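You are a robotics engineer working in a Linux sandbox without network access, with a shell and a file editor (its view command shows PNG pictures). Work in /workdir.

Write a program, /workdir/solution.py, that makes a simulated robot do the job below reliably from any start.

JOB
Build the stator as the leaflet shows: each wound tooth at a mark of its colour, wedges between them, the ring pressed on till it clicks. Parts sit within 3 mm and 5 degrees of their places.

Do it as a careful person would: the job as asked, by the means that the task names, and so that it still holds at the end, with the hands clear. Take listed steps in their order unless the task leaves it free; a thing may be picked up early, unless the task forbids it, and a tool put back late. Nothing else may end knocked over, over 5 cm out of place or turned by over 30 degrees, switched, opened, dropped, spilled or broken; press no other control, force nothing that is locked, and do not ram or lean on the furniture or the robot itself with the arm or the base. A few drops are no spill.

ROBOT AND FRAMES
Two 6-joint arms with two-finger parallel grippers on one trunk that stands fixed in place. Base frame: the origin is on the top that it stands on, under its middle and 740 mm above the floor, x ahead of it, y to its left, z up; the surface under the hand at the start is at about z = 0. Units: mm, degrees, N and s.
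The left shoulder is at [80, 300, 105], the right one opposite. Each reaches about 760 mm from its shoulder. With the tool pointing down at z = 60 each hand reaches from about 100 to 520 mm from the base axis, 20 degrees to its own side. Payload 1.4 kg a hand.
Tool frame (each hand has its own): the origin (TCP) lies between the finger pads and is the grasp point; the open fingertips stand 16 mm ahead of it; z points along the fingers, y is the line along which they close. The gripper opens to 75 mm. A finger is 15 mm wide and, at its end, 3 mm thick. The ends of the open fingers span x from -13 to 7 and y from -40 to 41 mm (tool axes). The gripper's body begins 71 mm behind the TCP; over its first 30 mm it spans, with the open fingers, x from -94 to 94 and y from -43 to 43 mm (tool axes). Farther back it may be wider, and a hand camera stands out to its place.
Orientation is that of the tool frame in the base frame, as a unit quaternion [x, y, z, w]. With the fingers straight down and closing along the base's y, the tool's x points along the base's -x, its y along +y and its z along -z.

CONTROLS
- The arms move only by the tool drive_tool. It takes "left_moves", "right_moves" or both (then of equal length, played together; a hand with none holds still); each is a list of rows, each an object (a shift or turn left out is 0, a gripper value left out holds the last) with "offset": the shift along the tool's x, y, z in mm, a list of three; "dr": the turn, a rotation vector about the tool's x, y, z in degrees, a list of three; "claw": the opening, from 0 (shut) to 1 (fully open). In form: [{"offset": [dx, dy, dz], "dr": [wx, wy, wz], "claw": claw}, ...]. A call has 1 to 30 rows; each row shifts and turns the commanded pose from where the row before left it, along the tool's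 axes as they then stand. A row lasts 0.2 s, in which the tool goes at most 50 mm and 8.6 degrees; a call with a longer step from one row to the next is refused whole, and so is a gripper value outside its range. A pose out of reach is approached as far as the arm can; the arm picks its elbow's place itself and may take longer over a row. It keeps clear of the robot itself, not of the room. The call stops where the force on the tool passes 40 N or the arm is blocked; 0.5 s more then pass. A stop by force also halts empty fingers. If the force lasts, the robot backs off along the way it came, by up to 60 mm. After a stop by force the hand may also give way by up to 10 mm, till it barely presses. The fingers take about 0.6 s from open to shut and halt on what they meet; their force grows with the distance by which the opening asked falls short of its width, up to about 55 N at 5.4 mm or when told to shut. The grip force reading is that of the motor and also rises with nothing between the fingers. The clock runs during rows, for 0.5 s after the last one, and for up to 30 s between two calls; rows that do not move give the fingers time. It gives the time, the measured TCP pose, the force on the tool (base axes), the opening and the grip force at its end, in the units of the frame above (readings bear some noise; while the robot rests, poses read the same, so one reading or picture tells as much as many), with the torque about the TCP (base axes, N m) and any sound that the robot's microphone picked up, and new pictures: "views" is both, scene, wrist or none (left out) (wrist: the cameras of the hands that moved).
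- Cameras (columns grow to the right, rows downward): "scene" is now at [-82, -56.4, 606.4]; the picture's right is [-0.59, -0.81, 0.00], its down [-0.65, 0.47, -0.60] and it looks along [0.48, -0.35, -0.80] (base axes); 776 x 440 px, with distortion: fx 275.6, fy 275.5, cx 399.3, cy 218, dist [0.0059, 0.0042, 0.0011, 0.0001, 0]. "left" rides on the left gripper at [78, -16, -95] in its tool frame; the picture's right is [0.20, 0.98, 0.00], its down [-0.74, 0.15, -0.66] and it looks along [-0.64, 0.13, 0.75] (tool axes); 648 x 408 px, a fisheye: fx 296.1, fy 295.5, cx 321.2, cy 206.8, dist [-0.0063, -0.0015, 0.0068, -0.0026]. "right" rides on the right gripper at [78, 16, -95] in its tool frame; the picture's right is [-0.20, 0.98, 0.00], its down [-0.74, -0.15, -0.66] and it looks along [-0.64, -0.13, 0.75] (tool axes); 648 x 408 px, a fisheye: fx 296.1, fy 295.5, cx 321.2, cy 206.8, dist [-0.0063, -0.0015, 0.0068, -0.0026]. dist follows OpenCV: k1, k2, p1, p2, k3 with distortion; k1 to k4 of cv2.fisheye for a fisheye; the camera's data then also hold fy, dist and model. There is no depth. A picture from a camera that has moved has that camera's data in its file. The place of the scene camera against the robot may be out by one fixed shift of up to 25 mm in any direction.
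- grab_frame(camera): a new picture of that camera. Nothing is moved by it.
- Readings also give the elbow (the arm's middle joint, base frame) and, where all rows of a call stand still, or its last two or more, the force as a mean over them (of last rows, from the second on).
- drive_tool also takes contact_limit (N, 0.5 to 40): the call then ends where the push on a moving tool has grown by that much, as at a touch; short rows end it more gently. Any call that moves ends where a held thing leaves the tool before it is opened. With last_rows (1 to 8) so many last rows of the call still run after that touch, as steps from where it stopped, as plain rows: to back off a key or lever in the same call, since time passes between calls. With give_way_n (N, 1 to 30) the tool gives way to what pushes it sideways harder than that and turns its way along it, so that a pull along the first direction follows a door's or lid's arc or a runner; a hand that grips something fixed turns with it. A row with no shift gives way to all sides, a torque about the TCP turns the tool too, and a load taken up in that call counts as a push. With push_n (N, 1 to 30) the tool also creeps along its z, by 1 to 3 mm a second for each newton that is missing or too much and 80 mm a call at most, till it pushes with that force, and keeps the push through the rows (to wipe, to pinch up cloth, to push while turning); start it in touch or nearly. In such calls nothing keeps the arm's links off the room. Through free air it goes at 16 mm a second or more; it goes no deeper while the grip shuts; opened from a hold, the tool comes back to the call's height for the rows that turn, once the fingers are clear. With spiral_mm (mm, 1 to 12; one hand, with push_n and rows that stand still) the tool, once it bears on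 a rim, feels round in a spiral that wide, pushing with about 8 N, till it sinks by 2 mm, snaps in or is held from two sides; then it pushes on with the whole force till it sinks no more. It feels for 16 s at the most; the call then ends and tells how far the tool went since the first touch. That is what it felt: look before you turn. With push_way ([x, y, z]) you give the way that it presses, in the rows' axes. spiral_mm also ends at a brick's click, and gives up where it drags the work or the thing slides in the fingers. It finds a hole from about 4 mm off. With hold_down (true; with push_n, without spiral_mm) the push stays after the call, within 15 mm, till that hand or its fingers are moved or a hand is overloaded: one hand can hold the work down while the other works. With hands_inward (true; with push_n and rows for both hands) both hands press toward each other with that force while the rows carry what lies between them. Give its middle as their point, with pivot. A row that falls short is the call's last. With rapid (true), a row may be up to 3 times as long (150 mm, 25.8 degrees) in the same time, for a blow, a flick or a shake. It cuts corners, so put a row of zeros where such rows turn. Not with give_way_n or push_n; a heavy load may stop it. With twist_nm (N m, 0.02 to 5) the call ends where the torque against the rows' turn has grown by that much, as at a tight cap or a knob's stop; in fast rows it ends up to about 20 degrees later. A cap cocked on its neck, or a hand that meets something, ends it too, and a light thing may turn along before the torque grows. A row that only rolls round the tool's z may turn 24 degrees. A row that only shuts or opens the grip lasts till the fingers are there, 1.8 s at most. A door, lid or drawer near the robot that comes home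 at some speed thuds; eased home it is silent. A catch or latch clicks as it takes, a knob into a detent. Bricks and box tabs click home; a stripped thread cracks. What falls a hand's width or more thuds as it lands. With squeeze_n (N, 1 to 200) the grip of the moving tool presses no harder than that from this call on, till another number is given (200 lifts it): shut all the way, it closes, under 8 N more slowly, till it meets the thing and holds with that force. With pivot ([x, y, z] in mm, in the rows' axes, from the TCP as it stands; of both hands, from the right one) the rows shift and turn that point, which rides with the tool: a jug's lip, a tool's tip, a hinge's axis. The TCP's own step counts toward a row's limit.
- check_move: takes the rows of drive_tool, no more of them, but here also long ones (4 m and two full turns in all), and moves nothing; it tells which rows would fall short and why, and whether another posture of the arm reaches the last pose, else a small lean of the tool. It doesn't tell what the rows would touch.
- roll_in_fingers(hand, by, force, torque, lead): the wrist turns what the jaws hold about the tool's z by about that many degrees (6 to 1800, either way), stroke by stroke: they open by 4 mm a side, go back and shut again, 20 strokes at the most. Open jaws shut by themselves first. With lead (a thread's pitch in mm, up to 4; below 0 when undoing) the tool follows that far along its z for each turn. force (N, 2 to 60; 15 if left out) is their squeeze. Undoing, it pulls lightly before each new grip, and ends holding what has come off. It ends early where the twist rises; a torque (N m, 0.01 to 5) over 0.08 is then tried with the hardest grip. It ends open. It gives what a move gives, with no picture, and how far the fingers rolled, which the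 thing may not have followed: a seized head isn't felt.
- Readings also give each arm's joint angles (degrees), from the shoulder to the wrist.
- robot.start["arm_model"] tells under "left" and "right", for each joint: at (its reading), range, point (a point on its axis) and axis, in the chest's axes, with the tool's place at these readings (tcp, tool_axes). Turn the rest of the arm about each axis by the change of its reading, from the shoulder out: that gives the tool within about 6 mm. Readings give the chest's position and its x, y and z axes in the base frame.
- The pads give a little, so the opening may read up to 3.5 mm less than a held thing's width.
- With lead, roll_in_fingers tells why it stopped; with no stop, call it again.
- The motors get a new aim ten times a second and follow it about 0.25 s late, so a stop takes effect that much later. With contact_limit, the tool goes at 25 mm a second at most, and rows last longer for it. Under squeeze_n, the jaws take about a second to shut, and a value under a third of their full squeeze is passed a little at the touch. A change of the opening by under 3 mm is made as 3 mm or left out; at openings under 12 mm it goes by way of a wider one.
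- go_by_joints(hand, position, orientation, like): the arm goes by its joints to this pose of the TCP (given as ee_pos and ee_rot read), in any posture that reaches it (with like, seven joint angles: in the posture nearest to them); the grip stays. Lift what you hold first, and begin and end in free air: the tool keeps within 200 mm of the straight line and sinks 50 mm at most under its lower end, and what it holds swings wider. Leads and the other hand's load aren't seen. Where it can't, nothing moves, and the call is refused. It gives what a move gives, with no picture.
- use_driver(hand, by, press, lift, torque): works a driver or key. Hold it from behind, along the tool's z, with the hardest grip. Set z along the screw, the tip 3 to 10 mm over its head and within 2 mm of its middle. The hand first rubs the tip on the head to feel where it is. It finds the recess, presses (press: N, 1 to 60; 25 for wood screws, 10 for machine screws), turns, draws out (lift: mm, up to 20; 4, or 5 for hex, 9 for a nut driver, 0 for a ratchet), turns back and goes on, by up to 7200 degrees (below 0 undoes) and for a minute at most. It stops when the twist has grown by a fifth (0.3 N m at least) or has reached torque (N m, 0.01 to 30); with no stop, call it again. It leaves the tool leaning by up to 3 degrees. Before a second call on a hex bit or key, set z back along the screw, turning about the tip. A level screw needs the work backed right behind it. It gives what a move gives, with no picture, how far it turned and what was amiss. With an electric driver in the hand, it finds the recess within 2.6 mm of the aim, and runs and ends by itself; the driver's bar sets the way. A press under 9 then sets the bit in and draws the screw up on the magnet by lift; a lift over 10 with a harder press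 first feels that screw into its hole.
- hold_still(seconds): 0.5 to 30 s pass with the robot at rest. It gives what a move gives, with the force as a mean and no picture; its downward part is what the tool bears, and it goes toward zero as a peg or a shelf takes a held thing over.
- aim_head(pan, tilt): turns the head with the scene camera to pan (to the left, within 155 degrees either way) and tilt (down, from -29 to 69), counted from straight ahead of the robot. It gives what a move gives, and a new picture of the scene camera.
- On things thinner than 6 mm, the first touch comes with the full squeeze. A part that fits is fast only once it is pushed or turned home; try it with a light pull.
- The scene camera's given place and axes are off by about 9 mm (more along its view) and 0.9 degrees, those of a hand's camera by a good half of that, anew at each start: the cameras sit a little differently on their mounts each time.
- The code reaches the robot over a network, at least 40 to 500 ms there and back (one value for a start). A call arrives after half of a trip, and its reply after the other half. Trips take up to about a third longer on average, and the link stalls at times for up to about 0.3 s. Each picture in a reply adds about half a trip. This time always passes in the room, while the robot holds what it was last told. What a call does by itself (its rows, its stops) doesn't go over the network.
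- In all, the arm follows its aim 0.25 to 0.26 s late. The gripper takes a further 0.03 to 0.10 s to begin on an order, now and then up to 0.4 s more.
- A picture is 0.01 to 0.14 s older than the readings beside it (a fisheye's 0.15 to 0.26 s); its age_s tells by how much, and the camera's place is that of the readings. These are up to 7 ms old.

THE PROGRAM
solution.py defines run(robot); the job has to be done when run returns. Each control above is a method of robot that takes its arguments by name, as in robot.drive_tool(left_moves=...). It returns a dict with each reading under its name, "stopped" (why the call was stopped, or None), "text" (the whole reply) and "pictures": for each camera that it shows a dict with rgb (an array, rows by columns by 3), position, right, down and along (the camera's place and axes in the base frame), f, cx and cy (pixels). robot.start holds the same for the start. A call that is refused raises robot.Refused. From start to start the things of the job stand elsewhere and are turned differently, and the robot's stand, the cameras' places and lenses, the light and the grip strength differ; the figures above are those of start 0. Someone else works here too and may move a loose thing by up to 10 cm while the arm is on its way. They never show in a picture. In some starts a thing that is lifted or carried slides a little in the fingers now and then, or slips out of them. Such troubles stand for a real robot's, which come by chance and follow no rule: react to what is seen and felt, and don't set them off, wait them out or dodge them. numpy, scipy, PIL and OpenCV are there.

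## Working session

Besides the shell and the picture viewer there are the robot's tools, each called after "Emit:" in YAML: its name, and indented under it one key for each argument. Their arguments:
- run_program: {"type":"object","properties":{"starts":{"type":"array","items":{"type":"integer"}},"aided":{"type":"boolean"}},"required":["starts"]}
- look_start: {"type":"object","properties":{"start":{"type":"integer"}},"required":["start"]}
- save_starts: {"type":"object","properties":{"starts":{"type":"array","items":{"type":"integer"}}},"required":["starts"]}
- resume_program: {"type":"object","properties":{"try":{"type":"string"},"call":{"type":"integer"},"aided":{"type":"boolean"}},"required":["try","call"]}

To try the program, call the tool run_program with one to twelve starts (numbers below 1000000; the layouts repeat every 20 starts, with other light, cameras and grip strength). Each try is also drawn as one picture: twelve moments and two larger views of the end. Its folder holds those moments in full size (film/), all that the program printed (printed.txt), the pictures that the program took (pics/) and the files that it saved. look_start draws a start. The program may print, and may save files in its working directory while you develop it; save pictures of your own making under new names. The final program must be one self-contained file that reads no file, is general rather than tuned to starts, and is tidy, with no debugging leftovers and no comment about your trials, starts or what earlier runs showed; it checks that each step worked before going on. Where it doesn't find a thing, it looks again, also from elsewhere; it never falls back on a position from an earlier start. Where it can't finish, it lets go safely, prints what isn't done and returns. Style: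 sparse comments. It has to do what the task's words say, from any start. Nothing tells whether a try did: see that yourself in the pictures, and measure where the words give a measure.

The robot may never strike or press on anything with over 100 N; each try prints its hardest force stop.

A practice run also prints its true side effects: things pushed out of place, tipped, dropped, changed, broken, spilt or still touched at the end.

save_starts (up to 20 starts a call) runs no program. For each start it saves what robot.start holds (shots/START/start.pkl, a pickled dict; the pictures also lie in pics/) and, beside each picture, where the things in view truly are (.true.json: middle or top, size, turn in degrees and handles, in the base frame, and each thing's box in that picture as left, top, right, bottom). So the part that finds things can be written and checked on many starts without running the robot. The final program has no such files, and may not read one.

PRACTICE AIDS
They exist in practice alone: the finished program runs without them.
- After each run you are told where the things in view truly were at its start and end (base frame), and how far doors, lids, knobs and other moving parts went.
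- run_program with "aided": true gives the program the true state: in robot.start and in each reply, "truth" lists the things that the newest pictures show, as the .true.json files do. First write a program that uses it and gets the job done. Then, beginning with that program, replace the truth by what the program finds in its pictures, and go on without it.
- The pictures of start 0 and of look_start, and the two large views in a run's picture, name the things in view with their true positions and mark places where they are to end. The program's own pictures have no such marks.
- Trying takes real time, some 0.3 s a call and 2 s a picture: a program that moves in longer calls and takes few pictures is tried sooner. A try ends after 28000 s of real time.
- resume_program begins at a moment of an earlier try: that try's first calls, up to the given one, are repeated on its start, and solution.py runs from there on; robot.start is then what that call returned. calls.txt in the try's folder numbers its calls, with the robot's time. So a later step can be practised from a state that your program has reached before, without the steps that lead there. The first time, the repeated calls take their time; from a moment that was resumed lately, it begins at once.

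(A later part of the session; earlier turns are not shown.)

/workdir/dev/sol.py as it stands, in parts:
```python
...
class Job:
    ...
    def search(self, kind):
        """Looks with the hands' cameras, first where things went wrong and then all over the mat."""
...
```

View /workdir/runs/064_start1029/film.png

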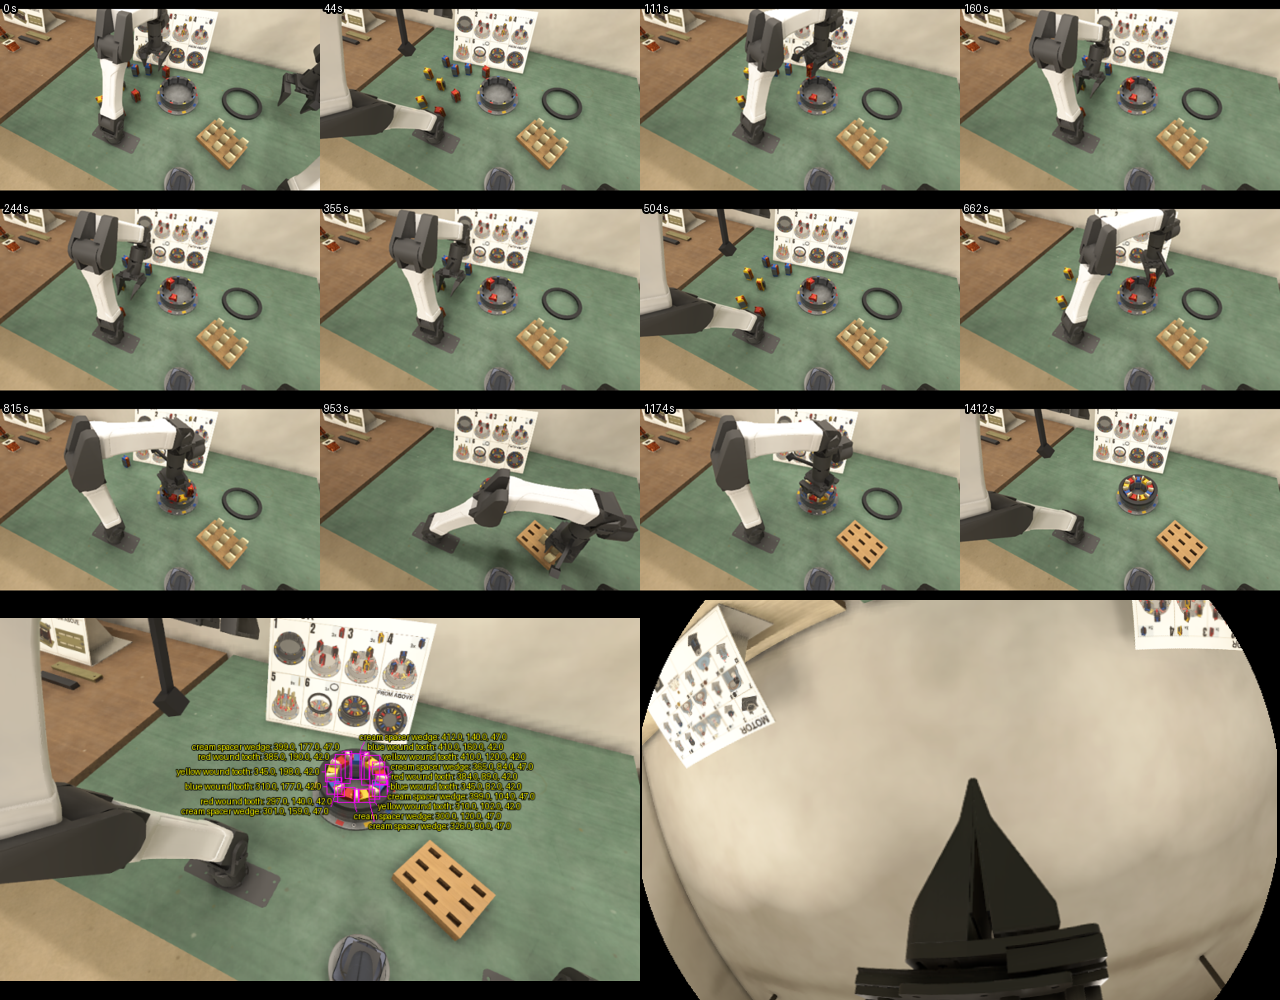

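```bash
cd /workdir && cat src/e_find.py; sed -n 60,199p src/b_shapes.py
```

```text
# ---------------------------------------------------------------- finding things

CELL = 3.0
GROUND = np.dstack(np.meshgrid(np.arange(-150, 850, CELL), np.arange(-850, 850, CELL), indexing='ij'))


def fan(point, spans):
    """Rays through a square grid round a point in the camera's frame."""
    right = unit(np.cross([0, 1, 0], point))
    return unit(point + spans[None, :, None] * right + spans[:, None, None] * np.cross(unit(point), right))


def likeliest(view, shape, fit, rivals, others, bias):
    """The given fit, unless one from a rival pose explains the picture better by more than the bias."""
    to_camera, key = inv(view.camera), shape.keys[0]
    rays = fan(apply(to_camera @ fit.pose, shape.middle), np.linspace(-1.7, 1.7, 110) * shape.radius)
    uv, rays = view.project(rays), rays.reshape(-1, 3)
    behind, material = cast(rays, view.bodies(others))
    evidence = ((sample(view.maps[key], uv) - 0.4) * view.inside(uv, 0)).ravel() * (material != key)

    def cover(M):
        depth, label = cast(rays, [(shape, to_camera @ M)])
        return max(1, evidence[(label == key) & (depth < behind)].sum())

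    fits = [Fit([(view, shape)], M, (3, 3, 4, 3, 3, 3), others, (6, 3, 2)) for M in sorted(rivals, key=cover)[-6:]]
    return max([fit, *fits], key=lambda each: cover(each.pose) * (0.3 + each.score) * (bias if each is fit else 1))


def match(view, shape, guesses, radius, others=()):
    """Slides each guess over the table to where the shape explains the picture best. Best first."""
    to_camera = inv(view.camera)
    centre = apply(to_camera @ guesses[0], shape.middle)
    distance = np.linalg.norm(centre)
    step = max(shape.radius / 26, 0.7 * distance / view.lens['f'])
    n, slack = int(1.1 * shape.radius / step) + 2, int(radius / step)
    rays = fan(centre, np.arange(-n - slack, n + slack + 1) * step)
    uv = view.project(rays)
    seen = view.inside(uv, 0) & (cast(rays.reshape(-1, 3), view.bodies(others))[0] > distance).reshape(uv.shape[:2])
    maps = {material: sample(image, uv) for material, image in view.maps.items()}
    maps[STEEL] = 0.4 - sum(maps[material] for material in (*COLOURS, COPPER))
    evidence = {m: np.float32(seen * (maps[m] - 0.6 * maps[MAT] - 0.2)) for m in set(shape.materials)}
    window = rays[slack:slack + 2 * n + 1, slack:slack + 2 * n + 1].reshape(-1, 3)
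    results = []
    for guess in guesses:
        labels = cast(window, [(shape, to_camera @ guess)])[1].reshape(2 * n + 1, -1)
        score = sum(cv2.matchTemplate(evidence[m], np.float32(labels == m), cv2.TM_CCORR) for m in evidence)
        i, j = np.unravel_index(score.argmax(), score.shape)
        ray, middle = view.camera[:3, :3] @ rays[i + n, j + n], apply(guess, shape.middle)
        spot = view.camera[:3, 3] + ray * (middle[2] - view.camera[2, 3]) / ray[2]
        results.append((score[i, j], score[i, j] / (labels != NONE).sum(), shift(*spot - middle) @ guess))
    return [result[1:] for result in sorted(results, key=lambda result: -result[0])]


def cap_evidence(view, kind, M, others):
    """The area, in square millimetres, that speaks for a tooth's pose against the same with its ends exchanged."""
    to_camera, key = inv(view.camera), kind.shape.keys[0]
    rays = fan(apply(to_camera @ M, kind.shape.middle), np.arange(-55.0, 56))
    uv = view.project(rays)
    colour = (sample(view.maps[key] - view.maps[COPPER], uv) * view.inside(uv, 0)).ravel()
    labels = [cast(rays.reshape(-1, 3), view.bodies([(kind.shape, M @ twin), *others]))[1] for twin in kind.twins]
    return colour[labels[0] == key].sum() - colour[labels[1] == key].sum()


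def peaks(image, least, gap):
    image = image.copy()
    while image.max() > least:
        spot = GROUND[np.unravel_index(image.argmax(), image.shape)]
        yield spot
        image[disc(spot, gap)] = 0


def disc(spot, radius):
    return np.linalg.norm(GROUND - spot[:2], axis=2) < radius


def blur(image, size):
    return cv2.GaussianBlur(image, (0, 0), size / CELL)


def find_housing(view, others=()):
    """By the pattern of its coloured marks."""
    layers = []
    for radius, z in ((82, RIM), (94, 8.8)):
        maps = [cv2.dilate(view.overhead(GROUND, z, view.maps[colour]), np.ones((3, 3))) for colour in COLOURS]
        layers.append((radius, [np.pad(2 * blur(m, 3) - blur(m, 14) * 2, 40) for m in maps]))
    best = -np.inf, None
    for yaw in range(0, 120, 3):
        score = np.zeros(GROUND.shape[:2], np.float32)
        for (radius, maps), k in itertools.product(layers, range(9)):
            i, j = np.round(40 + arc(radius / CELL, [yaw + 40 * k], [0])[0, :2]).astype(int)
            score += maps[k % 3][i:i + score.shape[0], j:j + score.shape[1]]
        if score.max() > best[0]:
            best = score.max(), shift(*GROUND[np.unravel_index(score.argmax(), score.shape)]) @ turn('z', yaw)
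    return Fit([(view, HOUSING)], best[1], (20, 20, 20, 3, 3, 5), others, (10, 6, 4, 3, 2))


def find_mat(view):
    """The part of the ground that the mat covers, as a mask."""
    seen = cv2.morphologyEx(np.uint8(view.overhead(GROUND, 0, view.maps[MAT]) > 0.5), cv2.MORPH_OPEN, np.ones((7, 7)))
    _, labels, sizes, _ = cv2.connectedComponentsWithStats(seen)
    large = seen * (sizes[:, cv2.CC_STAT_AREA] > 2500)[labels]
    if not large.any():
        raise Trouble('the mat is not in sight')
    hull = cv2.fillConvexPoly(np.zeros(seen.shape, np.uint8), cv2.convexHull(cv2.findNonZero(large)), 1)
    return (cv2.erode(hull, np.ones((15, 15))) > 0) & (GROUND[..., 0] > 0)


def longest_side(points, headings):
    """The length of a patch's longest straight side, and a frame in the middle of it whose x points out."""
    sides, bounded = [], points[:, 0] < GROUND[..., 0].max() - 35  # the end of the grid is no side
    for heading in headings:
        out, along = (points @ turn('z', heading)[:2, :2]).T
        near = along[(out > out.max() - 10) & bounded]
        if len(near):
            sides.append((np.ptp(near), turn('z', heading) @ shift(out.max(), (near.min() + near.max()) / 2)))
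    return max(sides, key=lambda side: side[0], default=(0, None))


def find_screens(view, mat):
    """What stands tall: the wall behind the mat, and the leaflet by the lower edge of the largest white patch."""
    _, wall = longest_side(GROUND[mat], range(-70, 71))
    value = view.rgb.max(2)
    paper = view.maps[STEEL] * (value > 1.25 * np.median(value[view.maps[MAT] > 0.5]))
    seen = np.uint8(blur(view.overhead(GROUND, 0, paper), 6) * mat * (GROUND[..., 0] > 150) > 0.5)
    if not seen.any():
        return [(WALL, wall)]
    _, labels, sizes, _ = cv2.connectedComponentsWithStats(seen)
    patch = GROUND[labels == 1 + sizes[1:, cv2.CC_STAT_AREA].argmax()]
    length, edge = longest_side(patch, bearing(wall[:, 0]) + np.arange(155, 206))
    return [(WALL, wall)] + ([(LEAFLET, edge @ turn('z', 180))] if length > 200 else [])


def resting(kind, M):
    """How far a part that rests on the table may be off its guessed pose, in its own axes."""
    up = np.abs(M[2, :3]) > 0.8
    return np.r_[np.where(up, 4, 10), np.where(up, 0.05 if kind is RINGS else 12, 2)]


def on_rack(spot, others, margin):
    return any(shape is RACK and (np.abs(apply(inv(M), (*spot[:2], 0))[:2]) < RACK.corners.max(0)[:2] + margin).all()
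               for shape, M in others)


def locate(view, kind, spot, radius, others):
    """The likeliest pose of a loose part near a spot, and how well it explains the picture."""
    sharp = view.lens['model'] == 'fisheye'
    best, ends = (-1, None), kind.twins if kind.capped and sharp else [np.eye(4)]
    rests = [(0, rest) for rest in kind.rests]
    if on_rack(spot, others, 25):
        rests += [(RACK_TOP, rest) for rest in kind.rests if rest[2, 2] < 0.9]
    for level, rest in rests:
        poses = [shift(*spot[:2], level) @ turn('z', yaw) @ rest @ end for yaw in range(0, kind.span, 15) for end in ends]
        guesses = match(view, kind.shape, poses, radius, others)
        if guesses[0][0] < max(best[0] - 0.1, 0.08) and kind is not RINGS:
            continue
        opposite = [g for g in guesses if g[1][:3, 0] @ guesses[0][1][:3, 0] < 0]
        for _, guess in guesses[:1] + opposite[:1]:
            spread, reaches = resting(kind, guess) * (1 if sharp else 0.5), (8, 5, 3, 2) if sharp else (3, 2)
            fit = Fit([(view, kind.shape)], guess, spread, others, reaches)
            ground = level * on_rack(apply(fit.pose, kind.shape.middle), others, 10)
            afloat = np.clip(abs(apply(fit.pose, kind.shape.corners)[:, 2].min() - ground) - 12, 0, 20) / 40
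            inverted = 0.15 * (guess[2, 2] < -0.9)  # a bare foot looks much like a lying tooth's side
            plain = 0.8 * (1 - fit.score) * (kind is WEDGES)  # any pale patch has a wedge's colour
            share = match(view, kind.shape, [fit.pose], 0, others)[0][0]
            worth = share * (0.6 + 0.5 * fit.score - afloat - inverted - plain)
            if worth > best[0]:
                best = worth, shift(*fit.pose[:2, 3]) if kind is RINGS else fit.pose
        if best[0] > (0.45 if sharp else 0.33) and rest is kind.rests[0] and kind is not WEDGES:
            break
    return best


def likely_spots(view, kind, region, others):
    if kind is not RINGS:
        seen = view.overhead(GROUND, kind.sight, view.maps[kind.shape.keys[0]])
        if kind is WEDGES:
            rays = unit(apply(inv(view.camera) @ shift(z=kind.sight), np.pad(GROUND.reshape(-1, 2), ((0, 0), (0, 1)))))
            known = np.uint8(cast(rays, view.bodies(others))[1] == CREAM).reshape(seen.shape)
            seen = seen * (1 - cv2.dilate(known, np.ones((3, 3))))
            _, labels, sizes, _ = cv2.connectedComponentsWithStats(np.uint8(blur(seen, 4) > 0.3))
            seen = seen * (sizes[labels, cv2.CC_STAT_AREA] < 1000)  # the leaflet and the arms are pale too, but larger
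        return peaks(blur(seen, 10) * region, 0.06 if kind is WEDGES else 0.08, 45)
    distance = np.hypot(*np.meshgrid(*[np.arange(-36, 37) * CELL] * 2))

    def share(material, inner, outer):
        kernel = np.float32((distance > inner) & (distance < outer))
        return cv2.filter2D(view.overhead(GROUND, 10, view.maps[material]), -1, kernel / kernel.sum())

    return peaks(share(DARK, 75, 88) * share(MAT, 40, 66) * region, 0.6, 100)


def find_loose(view, kinds, region, others):
    """The loose parts in a region of the ground."""
    found = [(*locate(view, kind, spot, 30, others), kind) for kind in kinds
             for spot in itertools.islice(likely_spots(view, kind, region, others), 12 if kind is WEDGES else 6)]
    parts = []
    for worth, M, kind in sorted(found, key=lambda each: -each[0]):
        if M is None:
            break
        part, near = Part(kind, M), np.linalg.norm((M - view.camera)[:3, 3]) < 330
        if (kind is RINGS or worth > max(kind.least, 0.28 if near else 0.17)) and not any(map(part.overlaps, parts)):
            parts.append(part)
    return parts


def rack_shape(pockets, yaw=0):
    wedges = [(apply(pocket @ turn('z', yaw), WEDGE.corners), CREAM) for pocket in pockets]
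    return Shape([(RACK.corners, WOOD)] + wedges, (WOOD, CREAM))


def find_rack(view, pockets, region, others):
    kind = Kind('rack', rack_shape(pockets), [], [np.eye(4)])
    wood = blur(view.overhead(GROUND, 25, view.maps[WOOD]) * region, 30) * (blur(np.float32(region), 40) > 0.7)
    spots = itertools.islice(peaks(wood, 0.15, 120), 3)
    worth, M = max([locate(view, kind, spot, 40, others) for spot in spots] + [(0, None)], key=lambda each: each[0])
    return M if worth > 0.2 else None

def box(*spans):
    return np.array(list(itertools.product(*spans)), float)


def taper(xs, halves, zs):
    return np.vstack([box([x], (-w, w), zs) for x, w in zip(xs, halves)])


def rounded(x, half, zs, ry, rz):
    arc = np.linspace(0, np.pi / 2, 4)
    return np.array([[x, side * (half + ry * (np.cos(t) - 1)), z + up * rz * (np.sin(t) - 1)]
                     for side in (-1, 1) for z, up in zip(zs, (-1, 1)) for t in arc])


def arc(radius, angles, zs):
    return np.array([[radius * np.cos(a), radius * np.sin(a), z] for a in np.radians(angles) for z in zs])


def tooth_solids(colour):
    """Origin in the middle of the foot, the dovetail toward +x. Only its top bears a coloured cap."""
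    def flange(xs, half):
        return np.vstack([rounded(x, half, (0, 68), 3.8, 3.8) for x in xs])
    winding = np.vstack([rounded(-12.6, 12.7, (0.6, 67.4), 5.7, 9), rounded(7.5, 17.6, (0.6, 67.4), 10.6, 9)])
    steel = (13.4, 54.6)
    return [(flange((-14.5, -12.6), 13.35), colour), (flange((7.5, 9.5), 18.2), colour),
            (box((-12.6, 7.5), (-7, 7), (60, 68)), colour), (winding, COPPER),
            (taper((-18.3, -14.5), (13.9, 8.1), steel), STEEL), (box((9.5, 10.9), (-6.8, 6.8), steel), STEEL),
            (taper((10.9, 19.5), (3.8, 7), steel), STEEL)]


def housing_solids():
    """Origin on the table, a red slot toward +x."""
    solids = [(arc(102.4, range(0, 360, 5), (0, 8.8)), STEEL)]
    for k in range(9):
        wall = np.vstack([arc(85.4, range(-20, 21, 5), (8.8, RIM)), box([69.4], (-25.3, 25.3), (8.8, RIM))])
        for corners, material in ((wall, STEEL), (box((79, 85), (-7, 7), (RIM - 0.1, RIM + 0.1)), COLOURS[k % 3]),
                                  (box((88.1, 100.3), (-9, 9), (8.7, 8.9)), COLOURS[k % 3])):
            solids.append((apply(turn('z', 40 * k), corners), material))
    return solids


def fingers_shape(opening, material=HAND):
    """The roots stay of the material HAND, whose edges are never sought."""
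    levels = [((-8.5, 3.6), (-0.07, 2.8), 16), ((-31.8, 3.5), (0.7, 7.7), -10.8),
              ((-63.1, 3.7), (3.07, 21.7), -45), ((-63.1, 3.7), (3.07, 21.7), -55)]
    solids = []
    for side in (-1, 1):
        cuts = [box(xs, [side * (opening / 2 + y) for y in ys], [z]) for xs, ys, z in levels]
        solids += [(np.vstack(pair), each) for *pair, each in zip(cuts, cuts[1:], (material, material, HAND))]
    return Shape(solids, (material,))


RIM, RACK_TOP = 62.4, 27.7
SLOTS = [turn('z', 40 * k) @ shift(58.2, 0, 8) for k in range(9)]
HOUSING = Shape(housing_solids(), COLOURS)
WOUND = Shape(housing_solids() + [(apply(slot, corners), material) for slot, colour in zip(SLOTS, COLOURS * 3)
                                  for corners, material in tooth_solids(colour)], COLOURS)  # with all its teeth
# Origin in the middle of the foot, the thick edge toward +x.
WEDGE = Shape([(np.vstack([taper((-12.3, 12.3), (2.2, 5.1), (4.1, 73.9)),
                           taper((-10.4, 10.5), (1.5, 3.9), (0, 78))]), CREAM)], (CREAM,))
# Origin in the middle of the lower edge; it leans back toward +x.
LEAFLET = Shape([(apply(turn('y', 30), box((-5, 10), (-235, 235), (0, 300))), NONE)])
WALL = Shape([(box((25, 500), (-1200, 1200), (0, 800)), NONE)])  # origin just inside the mat's back edge
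RACK = Shape([(box((-78, 78), (-58, 58), (0, RACK_TOP)), WOOD)], (WOOD,))
POCKETS = [shift(52 * i, 40 * j, 6) for i in (-1, 0, 1) for j in (-1, 0, 1)]
RING = Shape([(np.vstack([arc(r, (a, a + 9), zs) for r in radii]), DARK)
              for radii, zs in (((73.3, 89.4), (7.5, 15)), ((86, 89.4), (0, 7.5))) for a in range(0, 360, 9)], (DARK,))


class Kind:
    """A sort of part.

    grips: frame (y along the closing line, z toward the part's top), width, cost, whether it can seat the part
    rests: the ways it can rest on the table; twins: the turns that leave its outline the same
    capped: whether its top differs from its foot
    nose: the point that enters its seat first; mouth: the height at which it does
    swing: how far the fingers may lean along their pads and still seat it
    droop: how much lower than reckoned it may hang; crisp: the least score of a sound fit in the fingers
    least: the least worth of a finding, where other things have its colour
    """

    def __init__(self, name, shape, grips, rests, twins=(), span=360, sight=0, nose=(0, 0, 0), mouth=RIM, swing=35,
                 droop=4, crisp=0.93, least=0.0, capped=False):
        self.name, self.shape, self.grips, self.rests, self.twins = name, shape, grips, rests, [np.eye(4), *twins]
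        self.span, self.sight, self.nose, self.mouth, self.swing = span, sight, np.array(nose, float), mouth, swing
        self.droop, self.crisp, self.crown = droop, crisp, np.array([3, 0, shape.corners[:, 2].max()])
        self.least, self.capped, self.equals = least, capped, self.twins[:1] if capped else self.twins

    def upright(self, M, cosine=0.9):
        return max((M @ twin)[2, 2] for twin in self.equals) > cosine

    def standable(self, hold):
        """Whether a hand that holds it so can stand it on its foot."""
        return self.upright(DOWN @ hold, 0.4)


class Part:
    def __init__(self, kind, pose, pocket=None):
        self.kind, self.pose, self.pocket = kind, pose, pocket
        self.trust = 0  # the evidence that its cap is at the end where its pose has it

    @property
    def middle(self):
        return apply(self.pose, self.kind.shape.middle)

    @property
    def heights(self):
        """Those of what it rests on and of its top."""
        z = apply(self.pose, self.kind.shape.corners)[:, 2]
        return max(0, z.min()), z.max()

    @property
    def flat(self):
        return self.kind is WEDGES and abs(self.pose[2, 1]) > 0.9

    def overlaps(self, other):
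        """Whether two findings are likely of one part."""
        return np.linalg.norm(self.middle - other.middle) < (40 if self.kind is other.kind else 26)


def lying(shape, angle):
    M = turn('y', 90) @ turn('z', -angle) @ shift(*-shape.middle)
    return shift(z=-apply(M, shape.corners)[:, 2].min()) @ M


def tooth_kind(name, colour):
    shape = Shape(tooth_solids(colour), (colour,))
    grips = [(shift(0.6, 0, 41) @ turn('z', 90), 38, 0, True), (shift(2, 0, 44), 35, 6, False)]
    grips += [(turn('z', 90 + angle) @ shift(0, 1.8, 41), 42, 10, False) for angle in (-42, 42)]
    rests = [np.eye(4)] + [lying(shape, angle) for angle in (99, 180, 42, 0)]
    return Kind(name, shape, grips, rests, [shift(z=68) @ turn('x', 180)], sight=50, nose=(15, 0, 13.4), capped=True)


TEETH = [tooth_kind('red tooth', RED), tooth_kind('yellow tooth', YELLOW), tooth_kind('blue tooth', BLUE)]
WEDGES = Kind('wedge', WEDGE, [(shift(0, 0, 60) @ turn('z', 90), 24.6, 0, True), (shift(0, 0, 60), 8, 3, True)],
              [lying(WEDGE, 97), np.eye(4), lying(WEDGE, 0)], [shift(z=78) @ turn('x', 180)],
              sight=6, mouth=76, swing=70, droop=8, least=0.52)
RINGS = Kind('ring', RING, [(shift(81.3, 0, 12) @ turn('z', 90), 16, 0, True)], [np.eye(4)],
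             [turn('z', angle) for angle in range(40, 360, 40)], span=1, swing=15, droop=28, crisp=0.4)
```

```bash
cd /workdir && cat dev/dbg.py | cut -c1-260; cat dev/ed.py; cat dev/lv.sh; ls dev
```

```text
import pickle as _pk, time as _tm, traceback as _tb
np.set_printoptions(precision=1,suppress=True,linewidth=200)
_LOG=[None]
def log(o):
    if _LOG[0] is None: _LOG[0]=open('log.txt','w')
    _LOG[0].write(o+'\n');_LOG[0].flush()
class Tap:
    def __init__(s,robot):
        s._r=robot;s.start=robot.start;s.n=0;s.truth=robot.start.get('truth');s.Refused=robot.Refused;s.t=0
    def __getattr__(s,name):
        f=getattr(s._r,name)
        def g(**k):
            s.n+=1;r=f(**k);s.t=r.get('time_s',s.t)
            if r.get('pictures') and 'truth' in r: s.truth=r['truth']
            extra=[l for l in r['text'].split('\n') if not l.startswith(('left_','right_','time_s','chest','head pan','left joints','right joints','truth','stops so far')) and l.strip()]
            if extra and name in('drive_tool','hold_still'): log('   #%d %s'%(s.n,' | '.join(extra)[:300]))
            return r
        return g
_K=[0]
def keep(name,view,**data):
    lens={k:v for k,v in view.lens.items()};lens['rgb']=cv2.imencode('.png',lens['rgb'])[1]
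    _pk.dump(dict(lens=lens,camera=view.camera,truth=ROB[0].truth,**data),open('v%03d_%s.pkl'%(_K[0],name),'wb'))
def paint(view,bodies,others=(),sc=2):
    im=cv2.resize((255*(view.rgb/255.)**.75).astype(np.uint8),None,fx=sc,fy=sc,interpolation=cv2.INTER_CUBIC)
    for k,(sh,M) in enumerate(bodies):
        P,uv,n,w=view.edges(sh,M,list(others)+[b for j,b in enumerate(bodies) if j!=k],2)
        if not len(P): continue
        u=view.pixels(apply(M,P));e=((u-uv)*n).sum(1)
        for a,ww,ee in zip(u,w,e): cv2.circle(im,tuple(np.round((a+.5)*sc-.5).astype(int)),1,(0,255,255) if ww>.3 and abs(ee)<1 else (255,0,255),-1)
    return im
def snap(name,view,bodies,others=()):
    _K[0]+=1;cv2.imwrite('s%03d_%s.jpg'%(_K[0],name),paint(view,bodies,others)[:,:,::-1],[1,85])
def near(robot,M,word=''):
    L=[t for t in robot.truth or [] if word in t['name']]
    if not L: return None
    t=min(L,key=lambda t:np.linalg.norm(np.array(t['centre'][:2])-M[:2,3]));return t
def truer(rb,t):
    te=np.array([x['centre'][:2] for x in rb.truth if 'tooth' in x['name'] and abs(x['centre'][2]-42)<2])
    return np.linalg.norm(te.mean(0)-t['centre'][:2])-57.4 if len(te)==9 and 'wedge' in t['name'] else np.nan
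ROB=[None];T0=_tm.time()
def f1(v): return '['+' '.join('%.1f'%x for x in np.ravel(v))+']'
def judge(job):
    T=ROB[0].truth or []
    te=[t for t in T if 'tooth' in t['name'] and np.linalg.norm(np.array(t['centre'][:2])-job.housing[:2,3])<92]
    if len(te)<9: return 'teeth in %d'%len(te)
    P=np.array([t['centre'] for t in te]);c=P[:,:2].mean(0);an=np.arctan2(*(P[:,:2]-c).T[::-1]);y0=np.degrees(np.angle(np.exp(9j*an).mean()))/9
    o=''
    for word,off,r0,z0 in(('tooth',0,58.8,42),('wedge',20,57.4,47)):
        E=[]
        for t in T:
            if word not in t['name']: continue
            d=np.array(t['centre'][:2])-c;a=bearing(d);n=round((a-y0-off)/40)*40+y0+off
            e=apply(turn('z',-n),[*d,t['centre'][2]])-[r0,0,z0];E.append([*e,(t['yaw']-n+180)%360-180,t['tilt'] if np.isscalar(t['tilt']) else 0])
        E=np.array(E);o+=' %s min %s max %s'%(word,f1(E.min(0)),f1(E.max(0)))
    return o
def note(tag,*a):
    rb=ROB[0];o=''
    if rb is None: return
    if tag=='inspect':
        view,part,worth,M=a;o='%.2f'%worth
        if M is not None:
            o+=' %s yaw %.0f tilt %.0f up %s moved %.0f'%(f1(Part(part.kind,M).middle),bearing(M[:,0]),tilt(M),f1(M[2,:2]),np.linalg.norm(Part(part.kind,M).middle-part.middle));t=near(rb,M,part.kind.name.split()[0])
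            if t and 30<tilt(M)<150: o+=' TRUE %s %s'%(f1(t['centre']),t['tilt'])
            snap(tag,view,[(part.kind.shape,M)])
        else: snap(tag,view,[])
        if worth<.3 or 30<tilt(part.pose)<150: keep(tag,view,pose=part.pose,kind=part.kind.name,tool=view.camera)
    elif tag=='cap':
        view,part,M,ev,job=a;t=near(rb,M,part.kind.name.split()[0]);face=M[:3,2]@unit(view.camera[:3,3]-apply(M,(0,0,34)))
        o='%.0f trust %.0f facing %.2f tilt %.0f -> %.0f TRUE %s'%(ev,part.trust,face,tilt(M),tilt(M) if ev>=0 else 180-tilt(M),t and t['tilt'])
        if tilt(M)>30 or ev<80: snap(tag,view,[(part.kind.shape,M@part.kind.twins[int(ev<0)])]);keep(tag,view,pose=M,kind=part.kind.name)
    elif tag=='closer':
        view,part,fit,share=a;o='%.2f %.2f %s'%(share,fit.score,f1(np.r_[fit.pose[:3,3]-part.pose[:3,3],twist(fit.pose,part.pose)]));snap(tag,view,[(part.kind.shape,fit.pose)]);keep(tag,view,pose=part.pose,kind=part.kind.name,housing=part.pose)
    elif tag=='rack':
        view,part,fit,fits,shape,job=a;o='%.2f %s both %s votes %.2f'%(fit.score,f1(to_vector(job.rack)[[0,1,5]]),' '.join('%.2f/%d'%(f.score,f.count) for f in fits),job.votes);snap(tag,view,[(shape,job.rack)])
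    elif tag=='plan':
        part,pick,goal,job=a;o='%s %s %s w%.0f cost %.1f roll %.0f tilt %.0f -> %s'%(part.kind.name,f1(part.middle[:2]),pick.arm.hand,pick.width,pick.cost,pick.arm.solve(pick.tool)[5],tilt(pick.tool@DOWN),'seat %.0f'%bearing(goal.pose[:,0]) if isinstance(goal,
    elif tag=='grip':
        arm,pick=a;o='w %.1f off %s'%(arm.width,f1(to_vector(inv(pick.tool)@arm.pose)[:3]))
    elif tag=='held':
        view,arm,held,job=a;d=to_vector(inv(arm.pose@arm.hold)@held.pose);job._h='%.2f dhold %s'%(held.score,f1(d))
        if held.score<.5 or np.abs(d).max()>6:
            snap(tag,view,[(arm.held.kind.shape,held.pose)]);keep(tag,view,held=held.pose,housing=job.housing,tool=arm.pose,hold=arm.hold,width=arm.width,kind=arm.held.kind.name,filled=[[s.filled for s in st] for st in job.steps]);o=job._h
        else: return
    elif tag=='sight':
        view,arm,housing,job=a;o='%s H %.2f dH %s'%(job._h,housing.score,f1(to_vector(inv(job.housing)@housing.pose)[:3]));snap(tag,view,[(arm.held.kind.shape,arm.pose@arm.hold),(HOUSING,housing.pose)],job.stator(housing.pose))
    elif tag=='down':
        E,=a;arm,seat=E.arm,E.seat;e=inv(E.housing@seat.pose)@arm.pose@arm.hold;d=seat.kind.mouth-apply(seat.pose@e,seat.kind.nose)[2]
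        o='depth %.1f of %.1f nose %s rot %s F %s'%(d,seat.kind.mouth-E.deepest(),f1((apply(e,seat.kind.nose)-seat.kind.nose)[:2]),f1(to_vector(e)[3:]),f1(arm.reply[arm.hand+'_ft_force']))
        if getattr(E,'_o',0)==o: return
        E._o=o
    elif tag=='confirm':
        views,fits,b,seat,job=a;view=views[0];I=np.eye(4);e=inv(seat.pose)@b.pose
        o='%s%.0f %.2f %s at %s'%(seat.kind.name[0],bearing(seat.pose[:,0]),view.hs,' '.join('%.0f'%(100*f.score) for f in fits),f1(np.r_[moved(e,seat.kind.shape.middle),to_vector(e)[3:]] if len(views)>1 else to_vector(e)))
        if len(views)==1: snap(tag,view,[(seat.kind.shape,b.pose),(HOUSING,I)],job.stator(I,seat));keep(tag,view,housing=I,seat=seat.pose,filled=[[s.filled for s in st] for st in job.steps]);save(job)
        else: tag='multi'
        t=near(rb,job.housing@seat.pose,seat.kind.name.split()[0])
        if t and np.linalg.norm(np.array(t['centre'][:2])-(job.housing@seat.pose)[:2,3])<22: o+=' TRUE r %.1f'%truer(rb,t)+' z %s dyaw %.0f tilt %s'%(t['centre'][2],(t['yaw']-bearing((job.housing@seat.pose)[:,0])+180)%360-180,t['tilt'])
    elif tag=='glance':
        view,fit=a;view.hs=fit.score;return
    elif tag=='lifted':
        E,=a;v=E.arm.look();snap(tag,v,[]);o='w %.1f F %s'%(E.arm.width,f1(E.arm.reply[E.arm.hand+'_ft_force']))
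    elif tag=='review':
        L,job=a;save(job);o=' '.join('%.0f:%s'%(k,None if e is None else f1(to_vector(e))) for k,e in L)+' |'+judge(job)
    elif tag=='ring':
        view,H,ring,seat,job=a;o='%.2f %.2f at %s dH %s'%(H.score,ring.score,f1(to_vector(inv(H.pose@seat.pose)@ring.pose)),f1(to_vector(inv(job.housing)@H.pose)[:3]));snap(tag,view,[(RING,ring.pose),(HOUSING,H.pose)],job.stator(H.pose,seat));keep(tag,view,hou
    elif tag in('survey','search'):
        job,view=a;o=' '.join('%s%s%s'%(p.kind.name[:3],f1(p.middle[:2]),'' if tilt(p.pose)<30 else 'L') for p in job.loose if p.pocket is None)+' rack %s'%(job.rack is not None and f1(job.rack[:2,3]))+(' screens '+' '.join(f1(to_vector(M)[[0,1,5]]) for _,M in
        snap(tag,view,[b for b in job.bodies() if b[0] is not WALL]);keep(tag,view,housing=job.housing,filled=[[s.filled for s in st] for st in job.steps],pockets=job.pockets);save(job)
    elif tag=='trouble':
        t,job=a;o=str(t)+' @'+' '.join(f1(x.pose[:3,3]) for x in job.arms if not x.parked)
        for x in job.arms:
            if not x.parked: v=x.look();snap(tag,v,[]);keep(tag,v,housing=job.housing,tool=x.pose,width=x.width,filled=[[s.filled for s in st] for st in job.steps])
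    elif tag=='stiff':
        arms,r=a
        for x in arms:
            J=np.array([to_vector(shift(*-x.pose[:3,3])@x.pose_at(x.q+d/100)@inv(x.pose)@shift(*x.pose[:3,3])) for d in np.eye(6)])*100
            tau=-(np.degrees(J[:,:3])@np.array(r[x.hand+'_ft_force'])/1000+J[:,3:]@np.array(r[x.hand+'_ft_torque']))
            o+='\n      lag %s tau %s'%(f1(x.lag),np.array2string(tau,precision=2))
    elif tag=='end':
        job,=a
        if job.frame: rb.grab_frame(camera='scene');o='filled %s clicked %s t %.0f '%([sum(s.filled for s in st) for st in job.steps],job.clicked,rb.t)+judge(job)
    else: o=' '.join(f1(x) if isinstance(x,(np.ndarray,list)) and len(x) and not isinstance(x[0],str) else '%.2f'%x if isinstance(x,float) else str(x) for x in a)
    log('#%d s%d %.0fs %s %s'%(rb.n,_K[0],_tm.time()-T0,tag,o))
def save(job):
    K=TEETH+[WEDGES,RINGS]
    _pk.dump(dict(state=job.frame.state,cov=job.frame.covariance,rack=job.rack,free=np.packbits(job.free),mat=np.packbits(job.mat),heading=job.heading,screens=[M for _,M in job.screens],votes=job.votes,pockets=job.pockets,
      loose=[(K.index(p.kind),p.pose,p.pocket) for p in job.loose],filled=[[s.filled for s in st] for st in job.steps],mishaps=job.mishaps,
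      arms=[(a.mount,a.aloft,a.parked,a.lag) for a in job.arms]),open('state_%d.pkl'%ROB[0].n,'wb'))
def restore(robot,path):
    K=TEETH+[WEDGES,RINGS];d=_pk.load(open(path,'rb'))
    st=dict(robot.start);pics={}
    for h in('left','right'): pics[h]=robot.grab_frame(camera=h)['pictures'][h]
    st['pictures']=pics;robot.start=st
    job=Job(robot);job.frame=Frame(job.arms,np.eye(4));job.frame.state,job.frame.covariance=d['state'],d['cov']
    for k,(a,v) in enumerate(zip(job.arms,d['arms'])): a.mount,a.aloft,a.parked,a.lag=v;a.aloft=a.aloft is True or a.parked;a.offsets=d['state'][6*k:6*k+6]
    job.votes=d.get('votes',0);job.rack,job.pockets=d['rack'],d['pockets'];job.prepared=True;pass
    job.free=d['free'] if d['free'].ndim==2 else np.unpackbits(d['free'])[:GROUND[...,0].size].reshape(GROUND.shape[:2])>0
    job.mat=np.unpackbits(d['mat'])[:GROUND[...,0].size].reshape(GROUND.shape[:2])>0 if 'mat' in d else job.free;job.heading=d.get('heading',None if job.rack is None else job.rack[:3,0])
    job.screens=job.arms[0].screens=job.arms[1].screens=list(zip((WALL,LEAFLET),d.get('screens') or [longest_side(GROUND[job.mat],range(-70,71))[1],d['leaflet']]))
    job.loose=[Part(K[k],M,p) for k,M,p in d['loose']]
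    for st,f in zip(job.steps,d['filled']):
        for s,x in zip(st,f): s.filled=x
    job.mishaps=d.get('mishaps',[])
    for p in job.loose:
        if p.pocket is not None: p.pocket=next(q for q in job.pockets if np.allclose(q,p.pocket))
    return job
_run=run
def run(robot):
    ROB[0]=Tap(robot)
    try: _run(ROB[0])
    except Exception: log(_tb.format_exc());print('crash')
def sub(f,a,b,n=1):
    p='/workdir/src/'+f;s=open(p).read();assert s.count(a)>=1,(f,a[:70]);open(p,'w').write(s.replace(a,b) if n==0 else s.replace(a,b,n))
def dsub(a,b):
    p='/workdir/dev/dbg.py';s=open(p).read();assert a in s,a[:70];open(p,'w').write(s.replace(a,b))
g='g_job.py'
A,B,C,D,E,F,G=['/workdir/src/'+n+'.py' for n in('a_geom','b_shapes','c_vision','d_arm','e_find','f_plan','g_job')]
def S(f,a,b):
    s=open(f).read();assert s.count(a)==1,(f,a,s.count(a));open(f,'w').write(s.replace(a,b))
def between(f,a,b,new):
    s=open(f).read();i=s.index(a);j=s.index(b,i);open(f,'w').write(s[:i]+new+s[j:])
#!/bin/bash
# lv.sh DIR FROM TO : log lines by call number
awk -v a=$2 -v b=$3 '{n=$1; sub("#","",n); if (n+0>=a && n+0<=b || $1!~/^#/) print}' /workdir/runs/$1/log.txt | grep -avE "${4:-s (check|ways|settled)}" | sed -E 's/confirm .* at/confirm/; s/^(#[0-9]+ s[0-9]+) [0-9]+s/\1/; s/ state .*//' | cut -c1-${5:-150}
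RES
__pycache__
a.png
b.png
ba.py
base.py
build.py
dbg.py
dr.sh
dry.py
e.py
ed.py
fake.py
final.py
fitfinger.py
h.pkl
ins.py
kin0.py
layouts.pkl
lg.sh
lm.py
lv.sh
m.py
m0.png
m12.png
m16.png
m4.png
m8.png
mm.py
mo.py
models0.py
mont.py
mount.pkl
mount.py
p1.py
p2.py
p3.py
p4.py
p5.py
plot.py
r1.py
res.py
ringdet.py
self.pkl
sol.py
sol_old.py
t.pkl
t.py
t1.py
t2.py
t3.py
t4.py
t5.py
t6.py
t7.py
t8.py
t_1038.py
t_1038b.py
t_c.py
t_c2.py
t_flip.py
t_flip2.py
t_leaf.py
t_mem.py
t_mv.py
t_mv1.py
t_mv2.py
t_mv3.py
t_mv4.py
t_r.py
t_ref.py
t_scene.py
t_self.py
t_self2.py
t_w.py
t_w2.py
t_w3.py
t_wall.py
t_wall2.py
tv.pkl
u.py
vis.py
w1.pkl
w1.py
wr.py
wr2.py
x_1005.py
x_1038.py
x_cap.py
x_drop.py
x_drop2.py
x_few.py
x_fric.py
x_ins.py
x_near.py
x_pitch.py
x_press.py
x_ring.py
x_self.py
x_servo.py
x_shove.py
x_t.py
x_wdrop.py
```

```bash
cd /workdir && cat > /tmp/st.py <<'EOF'
import glob,re,numpy as np
np.set_printoptions(precision=1,suppress=True,linewidth=200)
R=[]
for f in sorted(glob.glob('runs/0[4-6]*/log.txt')):
    if int(f[5:8])<44: continue
    last=None;n=0;push=0
    for l in open(f,errors='ignore'):
        m=re.search(r' down depth (\S+) of (\S+) nose \[(.*?)\] rot \[(.*?)\] F \[(.*?)\]',l)
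        if m: last=[float(m[1]),float(m[2]),*map(float,m[3].split()),*map(float,m[4].split())];n+=1
        if ' plan ' in l: n=0;last=None
        m=re.search(r' confirm ([ryb])(-?\d+) (\S+) (\d+) (\d+) at \[(.*?)\](.*)',l)
        if m and last:
            R.append((f[5:-8],l.split()[0],n,last,list(map(float,m[6].split())),int(m[5]),m[7][:50]));last=None
print(len(R))
T=np.array([np.hypot(r[3][4],r[3][5]) for r in R]);print(np.percentile(T,[50,90,95,99,100]))
E=np.array([r[4] for r in R]);print(np.percentile(np.abs(E),[50,90,99,100],axis=0))
for r,t in zip(R,T):
    if t>6 or r[4][2]>2.5 or np.hypot(*r[4][:2])>2.5 or r[2]>2: print(r[0],r[1],r[2],np.array(r[3]),np.array(r[4]),r[5],r[6])
EOF
python /tmp/st.py
```

```text
103
[0.3 0.6 0.7 0.9 1.4]
[[0.3 0.4 0.8 0.2 0.2 1.2]
 [0.6 0.9 1.4 0.5 0.3 2.8]
 [1.  1.3 1.9 0.9 0.8 3.5]
 [1.4 1.4 2.3 1.  0.9 3.7]]
062_start344 #73 3 [15.6 18.7 -0.3 -1.4 -0.6  0.2  0.3] [ 0.4 -0.9 -1.3 -0.1 -0.  -0. ] 54  TRUE r nan z 42.0 dyaw -0 tilt 0
062_start350 #216 4 [19.3 16.6 -0.1 -1.4 -0.6 -0.1 -0.1] [-0.7 -1.3 -0.7 -0.   0.7  2.1] 79  TRUE r nan z 42.0 dyaw 2 tilt 0
062_start350 #270 3 [18.8 18.2  0.2  0.   0.4  0.2  0.2] [-0.2  0.4 -0.8  0.3  0.2  0.1] 76  TRUE r nan z 42.0 dyaw -1 tilt 0
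062_start356 #120 3 [20.  18.8  0.1  0.3  0.8  0.5 -0.2] [-0.7  0.2 -0.3  0.1 -0.2  0.7] 82  TRUE r nan z 42.0 dyaw -0 tilt 0
062_start356 #328 5 [14.6 16.5 -1.8 -0.5  0.1  0.2 -0.4] [ 0.  -0.1 -0.5 -0.1  0.  -1.5] 83  TRUE r nan z 42.0 dyaw -3 tilt 0
```

```bash
cd /workdir && grep -aH "trouble" runs/0[3-6]*/log.txt | sed -E 's/runs\///; s/\/log.txt//; s/ s[0-9]+ [0-9]+s trouble//' | awk '{k=$0; sub(/^[^ ]+ /,"",k); sub(/@.*/,"",k); gsub(/red|yellow|blue/,"X",k); c[k]++} END{for(k in c) print c[k],k}' | sort -rn | head -30; echo; for f in runs/0[3-6]*/log.txt; do awk -v f=$f '/ plan /{p=$0} /trouble the .* (slipped|shifted)/{sub(/.*plan /,"",p); t=$0; sub(/.*trouble the/,"",t); print substr(f,6,14), substr(p,1,34), "|", t}' $f; done | cut -c1-130 | tail -50
```

```text
125 no way to bring a X tooth to its place 
112 dropped 
106 no way to bring a wedge to its place 
65 the X tooth has slipped out 
42 the wedge is not where it was 
31 the way is blocked 
31 a finger has landed on the X tooth 
25 the wedge is out of reach 
24 no ring in sight 
23 a finger has landed on the wedge 
22 the wedge was not gripped 
22 the X tooth does not go in 
21 the X tooth is not where it was 
18 the X tooth is out of reach 
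16 no X tooth in sight 
13 the wedge does not go in 
11 the wedge cannot be made out 
10 the right hand does not see the housing 
9 a pose is out of reach 
7 the X tooth was not gripped 
6 the ring has slipped out 
6 the ring does not go in 
6 the left arm cannot withdraw 
5 the wedge lies wrongly in the fingers 
5 the wedge is not in its place 
5 the ring was not gripped 
4 the ring is not where it was 
3 the X tooth cannot be made out 
3 cannot put down 
3 a finger has landed on something 

050_start161/l ring [566.9 -180.4] right w16 cost |  ring has slipped out @[490.9 -203.0 112.4]
050_start162/l red tooth [421.6 378.2] left w38 c |  red tooth has slipped out @[417.8 379.5 148.2]
050_start162/l yellow tooth [261.4 578.7] left w3 |  yellow tooth has slipped out @[260.7 575.1 148.1]
050_start162/l blue tooth [358.0 648.8] left w38  |  blue tooth has slipped out @[364.0 361.8 158.3]
050_start170/l blue tooth [462.1 360.5] left w38  |  blue tooth has slipped out @[457.9 361.3 149.3]
051_start189/l yellow tooth [303.4 529.8] left w3 |  yellow tooth has slipped out @[303.3 527.5 143.2]
051_start190/l red tooth [158.4 311.2] left w38 c |  red tooth has slipped out @[271.4 327.6 148.1]
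051_start190/l yellow tooth [151.1 446.7] left w3 |  yellow tooth has slipped out @[171.4 479.5 147.6]
051_start190/l blue tooth [460.8 360.7] left w38  |  blue tooth has slipped out @[455.8 364.2 144.7]
051_start192/l yellow tooth [218.8 570.8] left w3 |  yellow tooth has slipped out @[219.4 567.2 145.7]
051_start192/l yellow tooth [289.0 600.9] left w4 |  yellow tooth has slipped out @[334.2 437.3 136.2]
051_start194/l blue tooth [268.2 -56.6] right w38 |  blue tooth has slipped out @[270.0 -59.1 145.3]
051_start203/l blue tooth [412.8 10.4] right w38  |  blue tooth has slipped out @[406.6 3.2 129.4]
053_start213/l red tooth [429.0 183.5] left w38 c |  red tooth has slipped out @[429.1 187.9 135.5]
053_start213/l blue tooth [434.0 408.6] left w38  |  blue tooth has slipped out @[428.5 402.8 142.3]
054_start228/l yellow tooth [148.6 389.1] left w3 |  yellow tooth has slipped out @[198.0 431.0 110.2]
054_start229/l red tooth [274.5 312.7] left w38 c |  red tooth has slipped out @[269.3 313.5 148.6]
054_start232/l red tooth [211.8 478.2] left w38 c |  red tooth has slipped out @[212.6 473.4 131.8]
054_start232/l red tooth [418.8 360.5] left w42 c |  red tooth has slipped out @[413.2 363.9 142.6]
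054_start232/l blue tooth [278.6 439.8] left w35  |  blue tooth has slipped out @[271.6 450.6 107.8]
055_start240/l yellow tooth [259.0 36.8] right w3 |  yellow tooth has slipped out @[297.5 -176.9 161.2]
055_start240/l yellow tooth [190.2 101.4] left w3 |  yellow tooth has slipped out @[192.3 114.1 108.0]
055_start240/l yellow tooth [347.6 125.6] left w3 |  yellow tooth has slipped out @[257.6 43.4 119.2]
055_start242/l yellow tooth [191.6 -114.8] left w |  yellow tooth has slipped out @[189.6 -111.3 144.2]
055_start242/l blue tooth [178.4 396.9] left w42  |  blue tooth has slipped out @[220.6 441.1 127.6]
055_start249/l red tooth [132.5 334.4] left w35 c |  red tooth has slipped out @[240.5 385.9 153.0]
055_start249/l yellow tooth [141.0 447.1] left w3 |  yellow tooth has slipped out @[139.7 448.8 139.0]
055_start249/l blue tooth [426.6 499.1] left w38  |  blue tooth has slipped out @[426.9 494.9 124.7]
056_start229/l wedge [186.4 -34.8] left w25 cost  |  wedge has slipped out @[185.2 -32.1 145.6]
056_start232/l red tooth [417.1 356.3] left w42 c |  red tooth has slipped out @[201.6 -115.6 118.4]
056_start232/l yellow tooth [335.8 531.8] left w3 |  yellow tooth has slipped out @[336.1 526.1 142.2]
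056_start270/l yellow tooth [314.5 517.0] left w3 |  yellow tooth has slipped out @[312.1 512.5 147.1]
056_start271/l blue tooth [394.3 440.9] left w38  |  blue tooth has slipped out @[393.0 434.3 149.1]
056_start272/l wedge [126.3 -10.6] left w25 cost  |  wedge has slipped out @[334.2 140.4 176.6]
056_start273/l ring [441.1 -215.8] right w16 cost |  ring has slipped out @[521.1 -215.2 79.4]
058_start301/l red tooth [251.1 323.3] left w38 c |  red tooth has slipped out @[250.7 324.6 123.6]
058_start301/l blue tooth [429.9 296.0] left w38  |  blue tooth has slipped out @[376.5 124.4 156.2]
058_start304/l red tooth [219.6 214.4] left w38 c |  red tooth has slipped out @[220.7 217.7 141.6]
058_start304/l blue tooth [452.7 367.1] left w38  |  blue tooth has slipped out @[447.9 369.9 136.7]
058_start305/l red tooth [122.2 -106.4] right w38 |  red tooth has slipped out @[126.8 -109.1 145.7]
058_start305/l yellow tooth [188.1 -36.7] right w |  yellow tooth has slipped out @[191.5 -41.2 147.1]
058_start305/l blue tooth [260.0 -64.4] left w35  |  blue tooth has slipped out @[181.3 90.0 72.3]
059_start325/l yellow tooth [252.8 30.3] right w3 |  yellow tooth has slipped out @[254.5 26.2 137.6]
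059_start335/l blue tooth [407.1 471.8] left w38  |  blue tooth has slipped out @[406.7 473.8 147.0]
059_start337/l ring [465.2 -231.0] right w16 cost |  ring has slipped out @[389.1 -205.7 117.6]
062_start342/l red tooth [420.6 370.2] left w38 c |  red tooth has slipped out @[413.3 370.9 150.9]
062_start358/l red tooth [234.2 -120.8] right w38 |  red tooth has slipped out @[239.3 -115.7 151.0]
062_start358/l red tooth [383.4 99.2] right w38 c |  red tooth has slipped out @[381.6 95.7 151.6]
062_start358/l red tooth [365.0 150.2] left w35 c |  red tooth has slipped out @[252.9 461.1 292.5]
063_start358/l red tooth [238.6 -226.6] right w38 |  red tooth has slipped out @[250.1 -134.7 44.7]
```

```bash
cd /workdir && cat dev/dry.py | cut -c1-220; cat dev/dr.sh; cat dev/build.py; cat dev/res.py; cat dev/x_drop2.py | cut -c1-220
```

```text
import sys; sys.path.insert(0,'/workdir/dev'); sys.path.insert(0,'/workdir')
from base import *
import solution
class Fake:
    start=pickle.load(open('/workdir/shots/16/start.pkl','rb'))
    def drive_tool(s,**k): return s.start
    def grab_frame(s,**k): return s.start
import os; os.chdir('/tmp'); solution.run(Fake())
#!/bin/bash
# dr.sh DIR FROM TO : compact story of a run
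awk -v a=${2:-0} -v b=${3:-99999} '{n=$1; sub("#","",n); if ($1!~/^#/) {if (m>=a && m<=b) print} else {m=n+0; if (m>=a && m<=b) print}}' /workdir/runs/$1/log.txt | grep -aE "DROP|trouble|s grip|s confirm|   #|s inspect|s closer|s plan|s held|Error" | grep -avE "trouble dropped|stops so far: [0-9]+, the hardest at [0-9]+ N$" | sed -E 's/confirm .* at/confirm/; s/^(#[0-9]+ s[0-9]+) [0-9]+s/\1/; s/hand out of reach, approached as far as the arm can: row [0-9]+ //; s/ tooth//; s/\.[0-9]([] ])/\1/g' | cut -c1-${4:-125}
import sys,glob
parts=[open(f).read() for f in sorted(glob.glob('/workdir/src/[a-z]_*.py'))]
src=''.join(parts)
open('/workdir/dev/sol.py','w').write(src)
for e in sys.argv[1:]: src+='\n\n'+open(f'/workdir/dev/{e}.py').read()
open('/workdir/solution.py','w').write(src)
compile(src,'solution.py','exec')
def run(robot):
    ROB[0]=Tap(robot);job=restore(ROB[0],open('/workdir/dev/RES').read().strip())
    job.prepare=lambda:None
    global Job
    Job=lambda robot:job
    try: _run(ROB[0])
    except Exception: log(_tb.format_exc());print('crash')
_take=Job.take
def take(self,part,seat,seats):
    arm,goal=_take(self,part,seat,seats)
    n=sum(s.filled for st in self.steps for s in st)
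    if isinstance(goal,Seat) and n not in DROPPED:
        DROPPED.add(n);arm.held=None;arm.grip(60);log('DROP %d at %s'%(n,f1(arm.pose[:3,3])));raise Trouble('dropped')
    return arm,goal
Job.take=take;DROPPED=set()
def build(self):
    self.persist(self.prepare, lambda: self.prepared, True)
    for step in self.steps[:3]:
        self.persist(self.advance, lambda: len(step) - len(empty(step)), len(step))
Job.build=build
```

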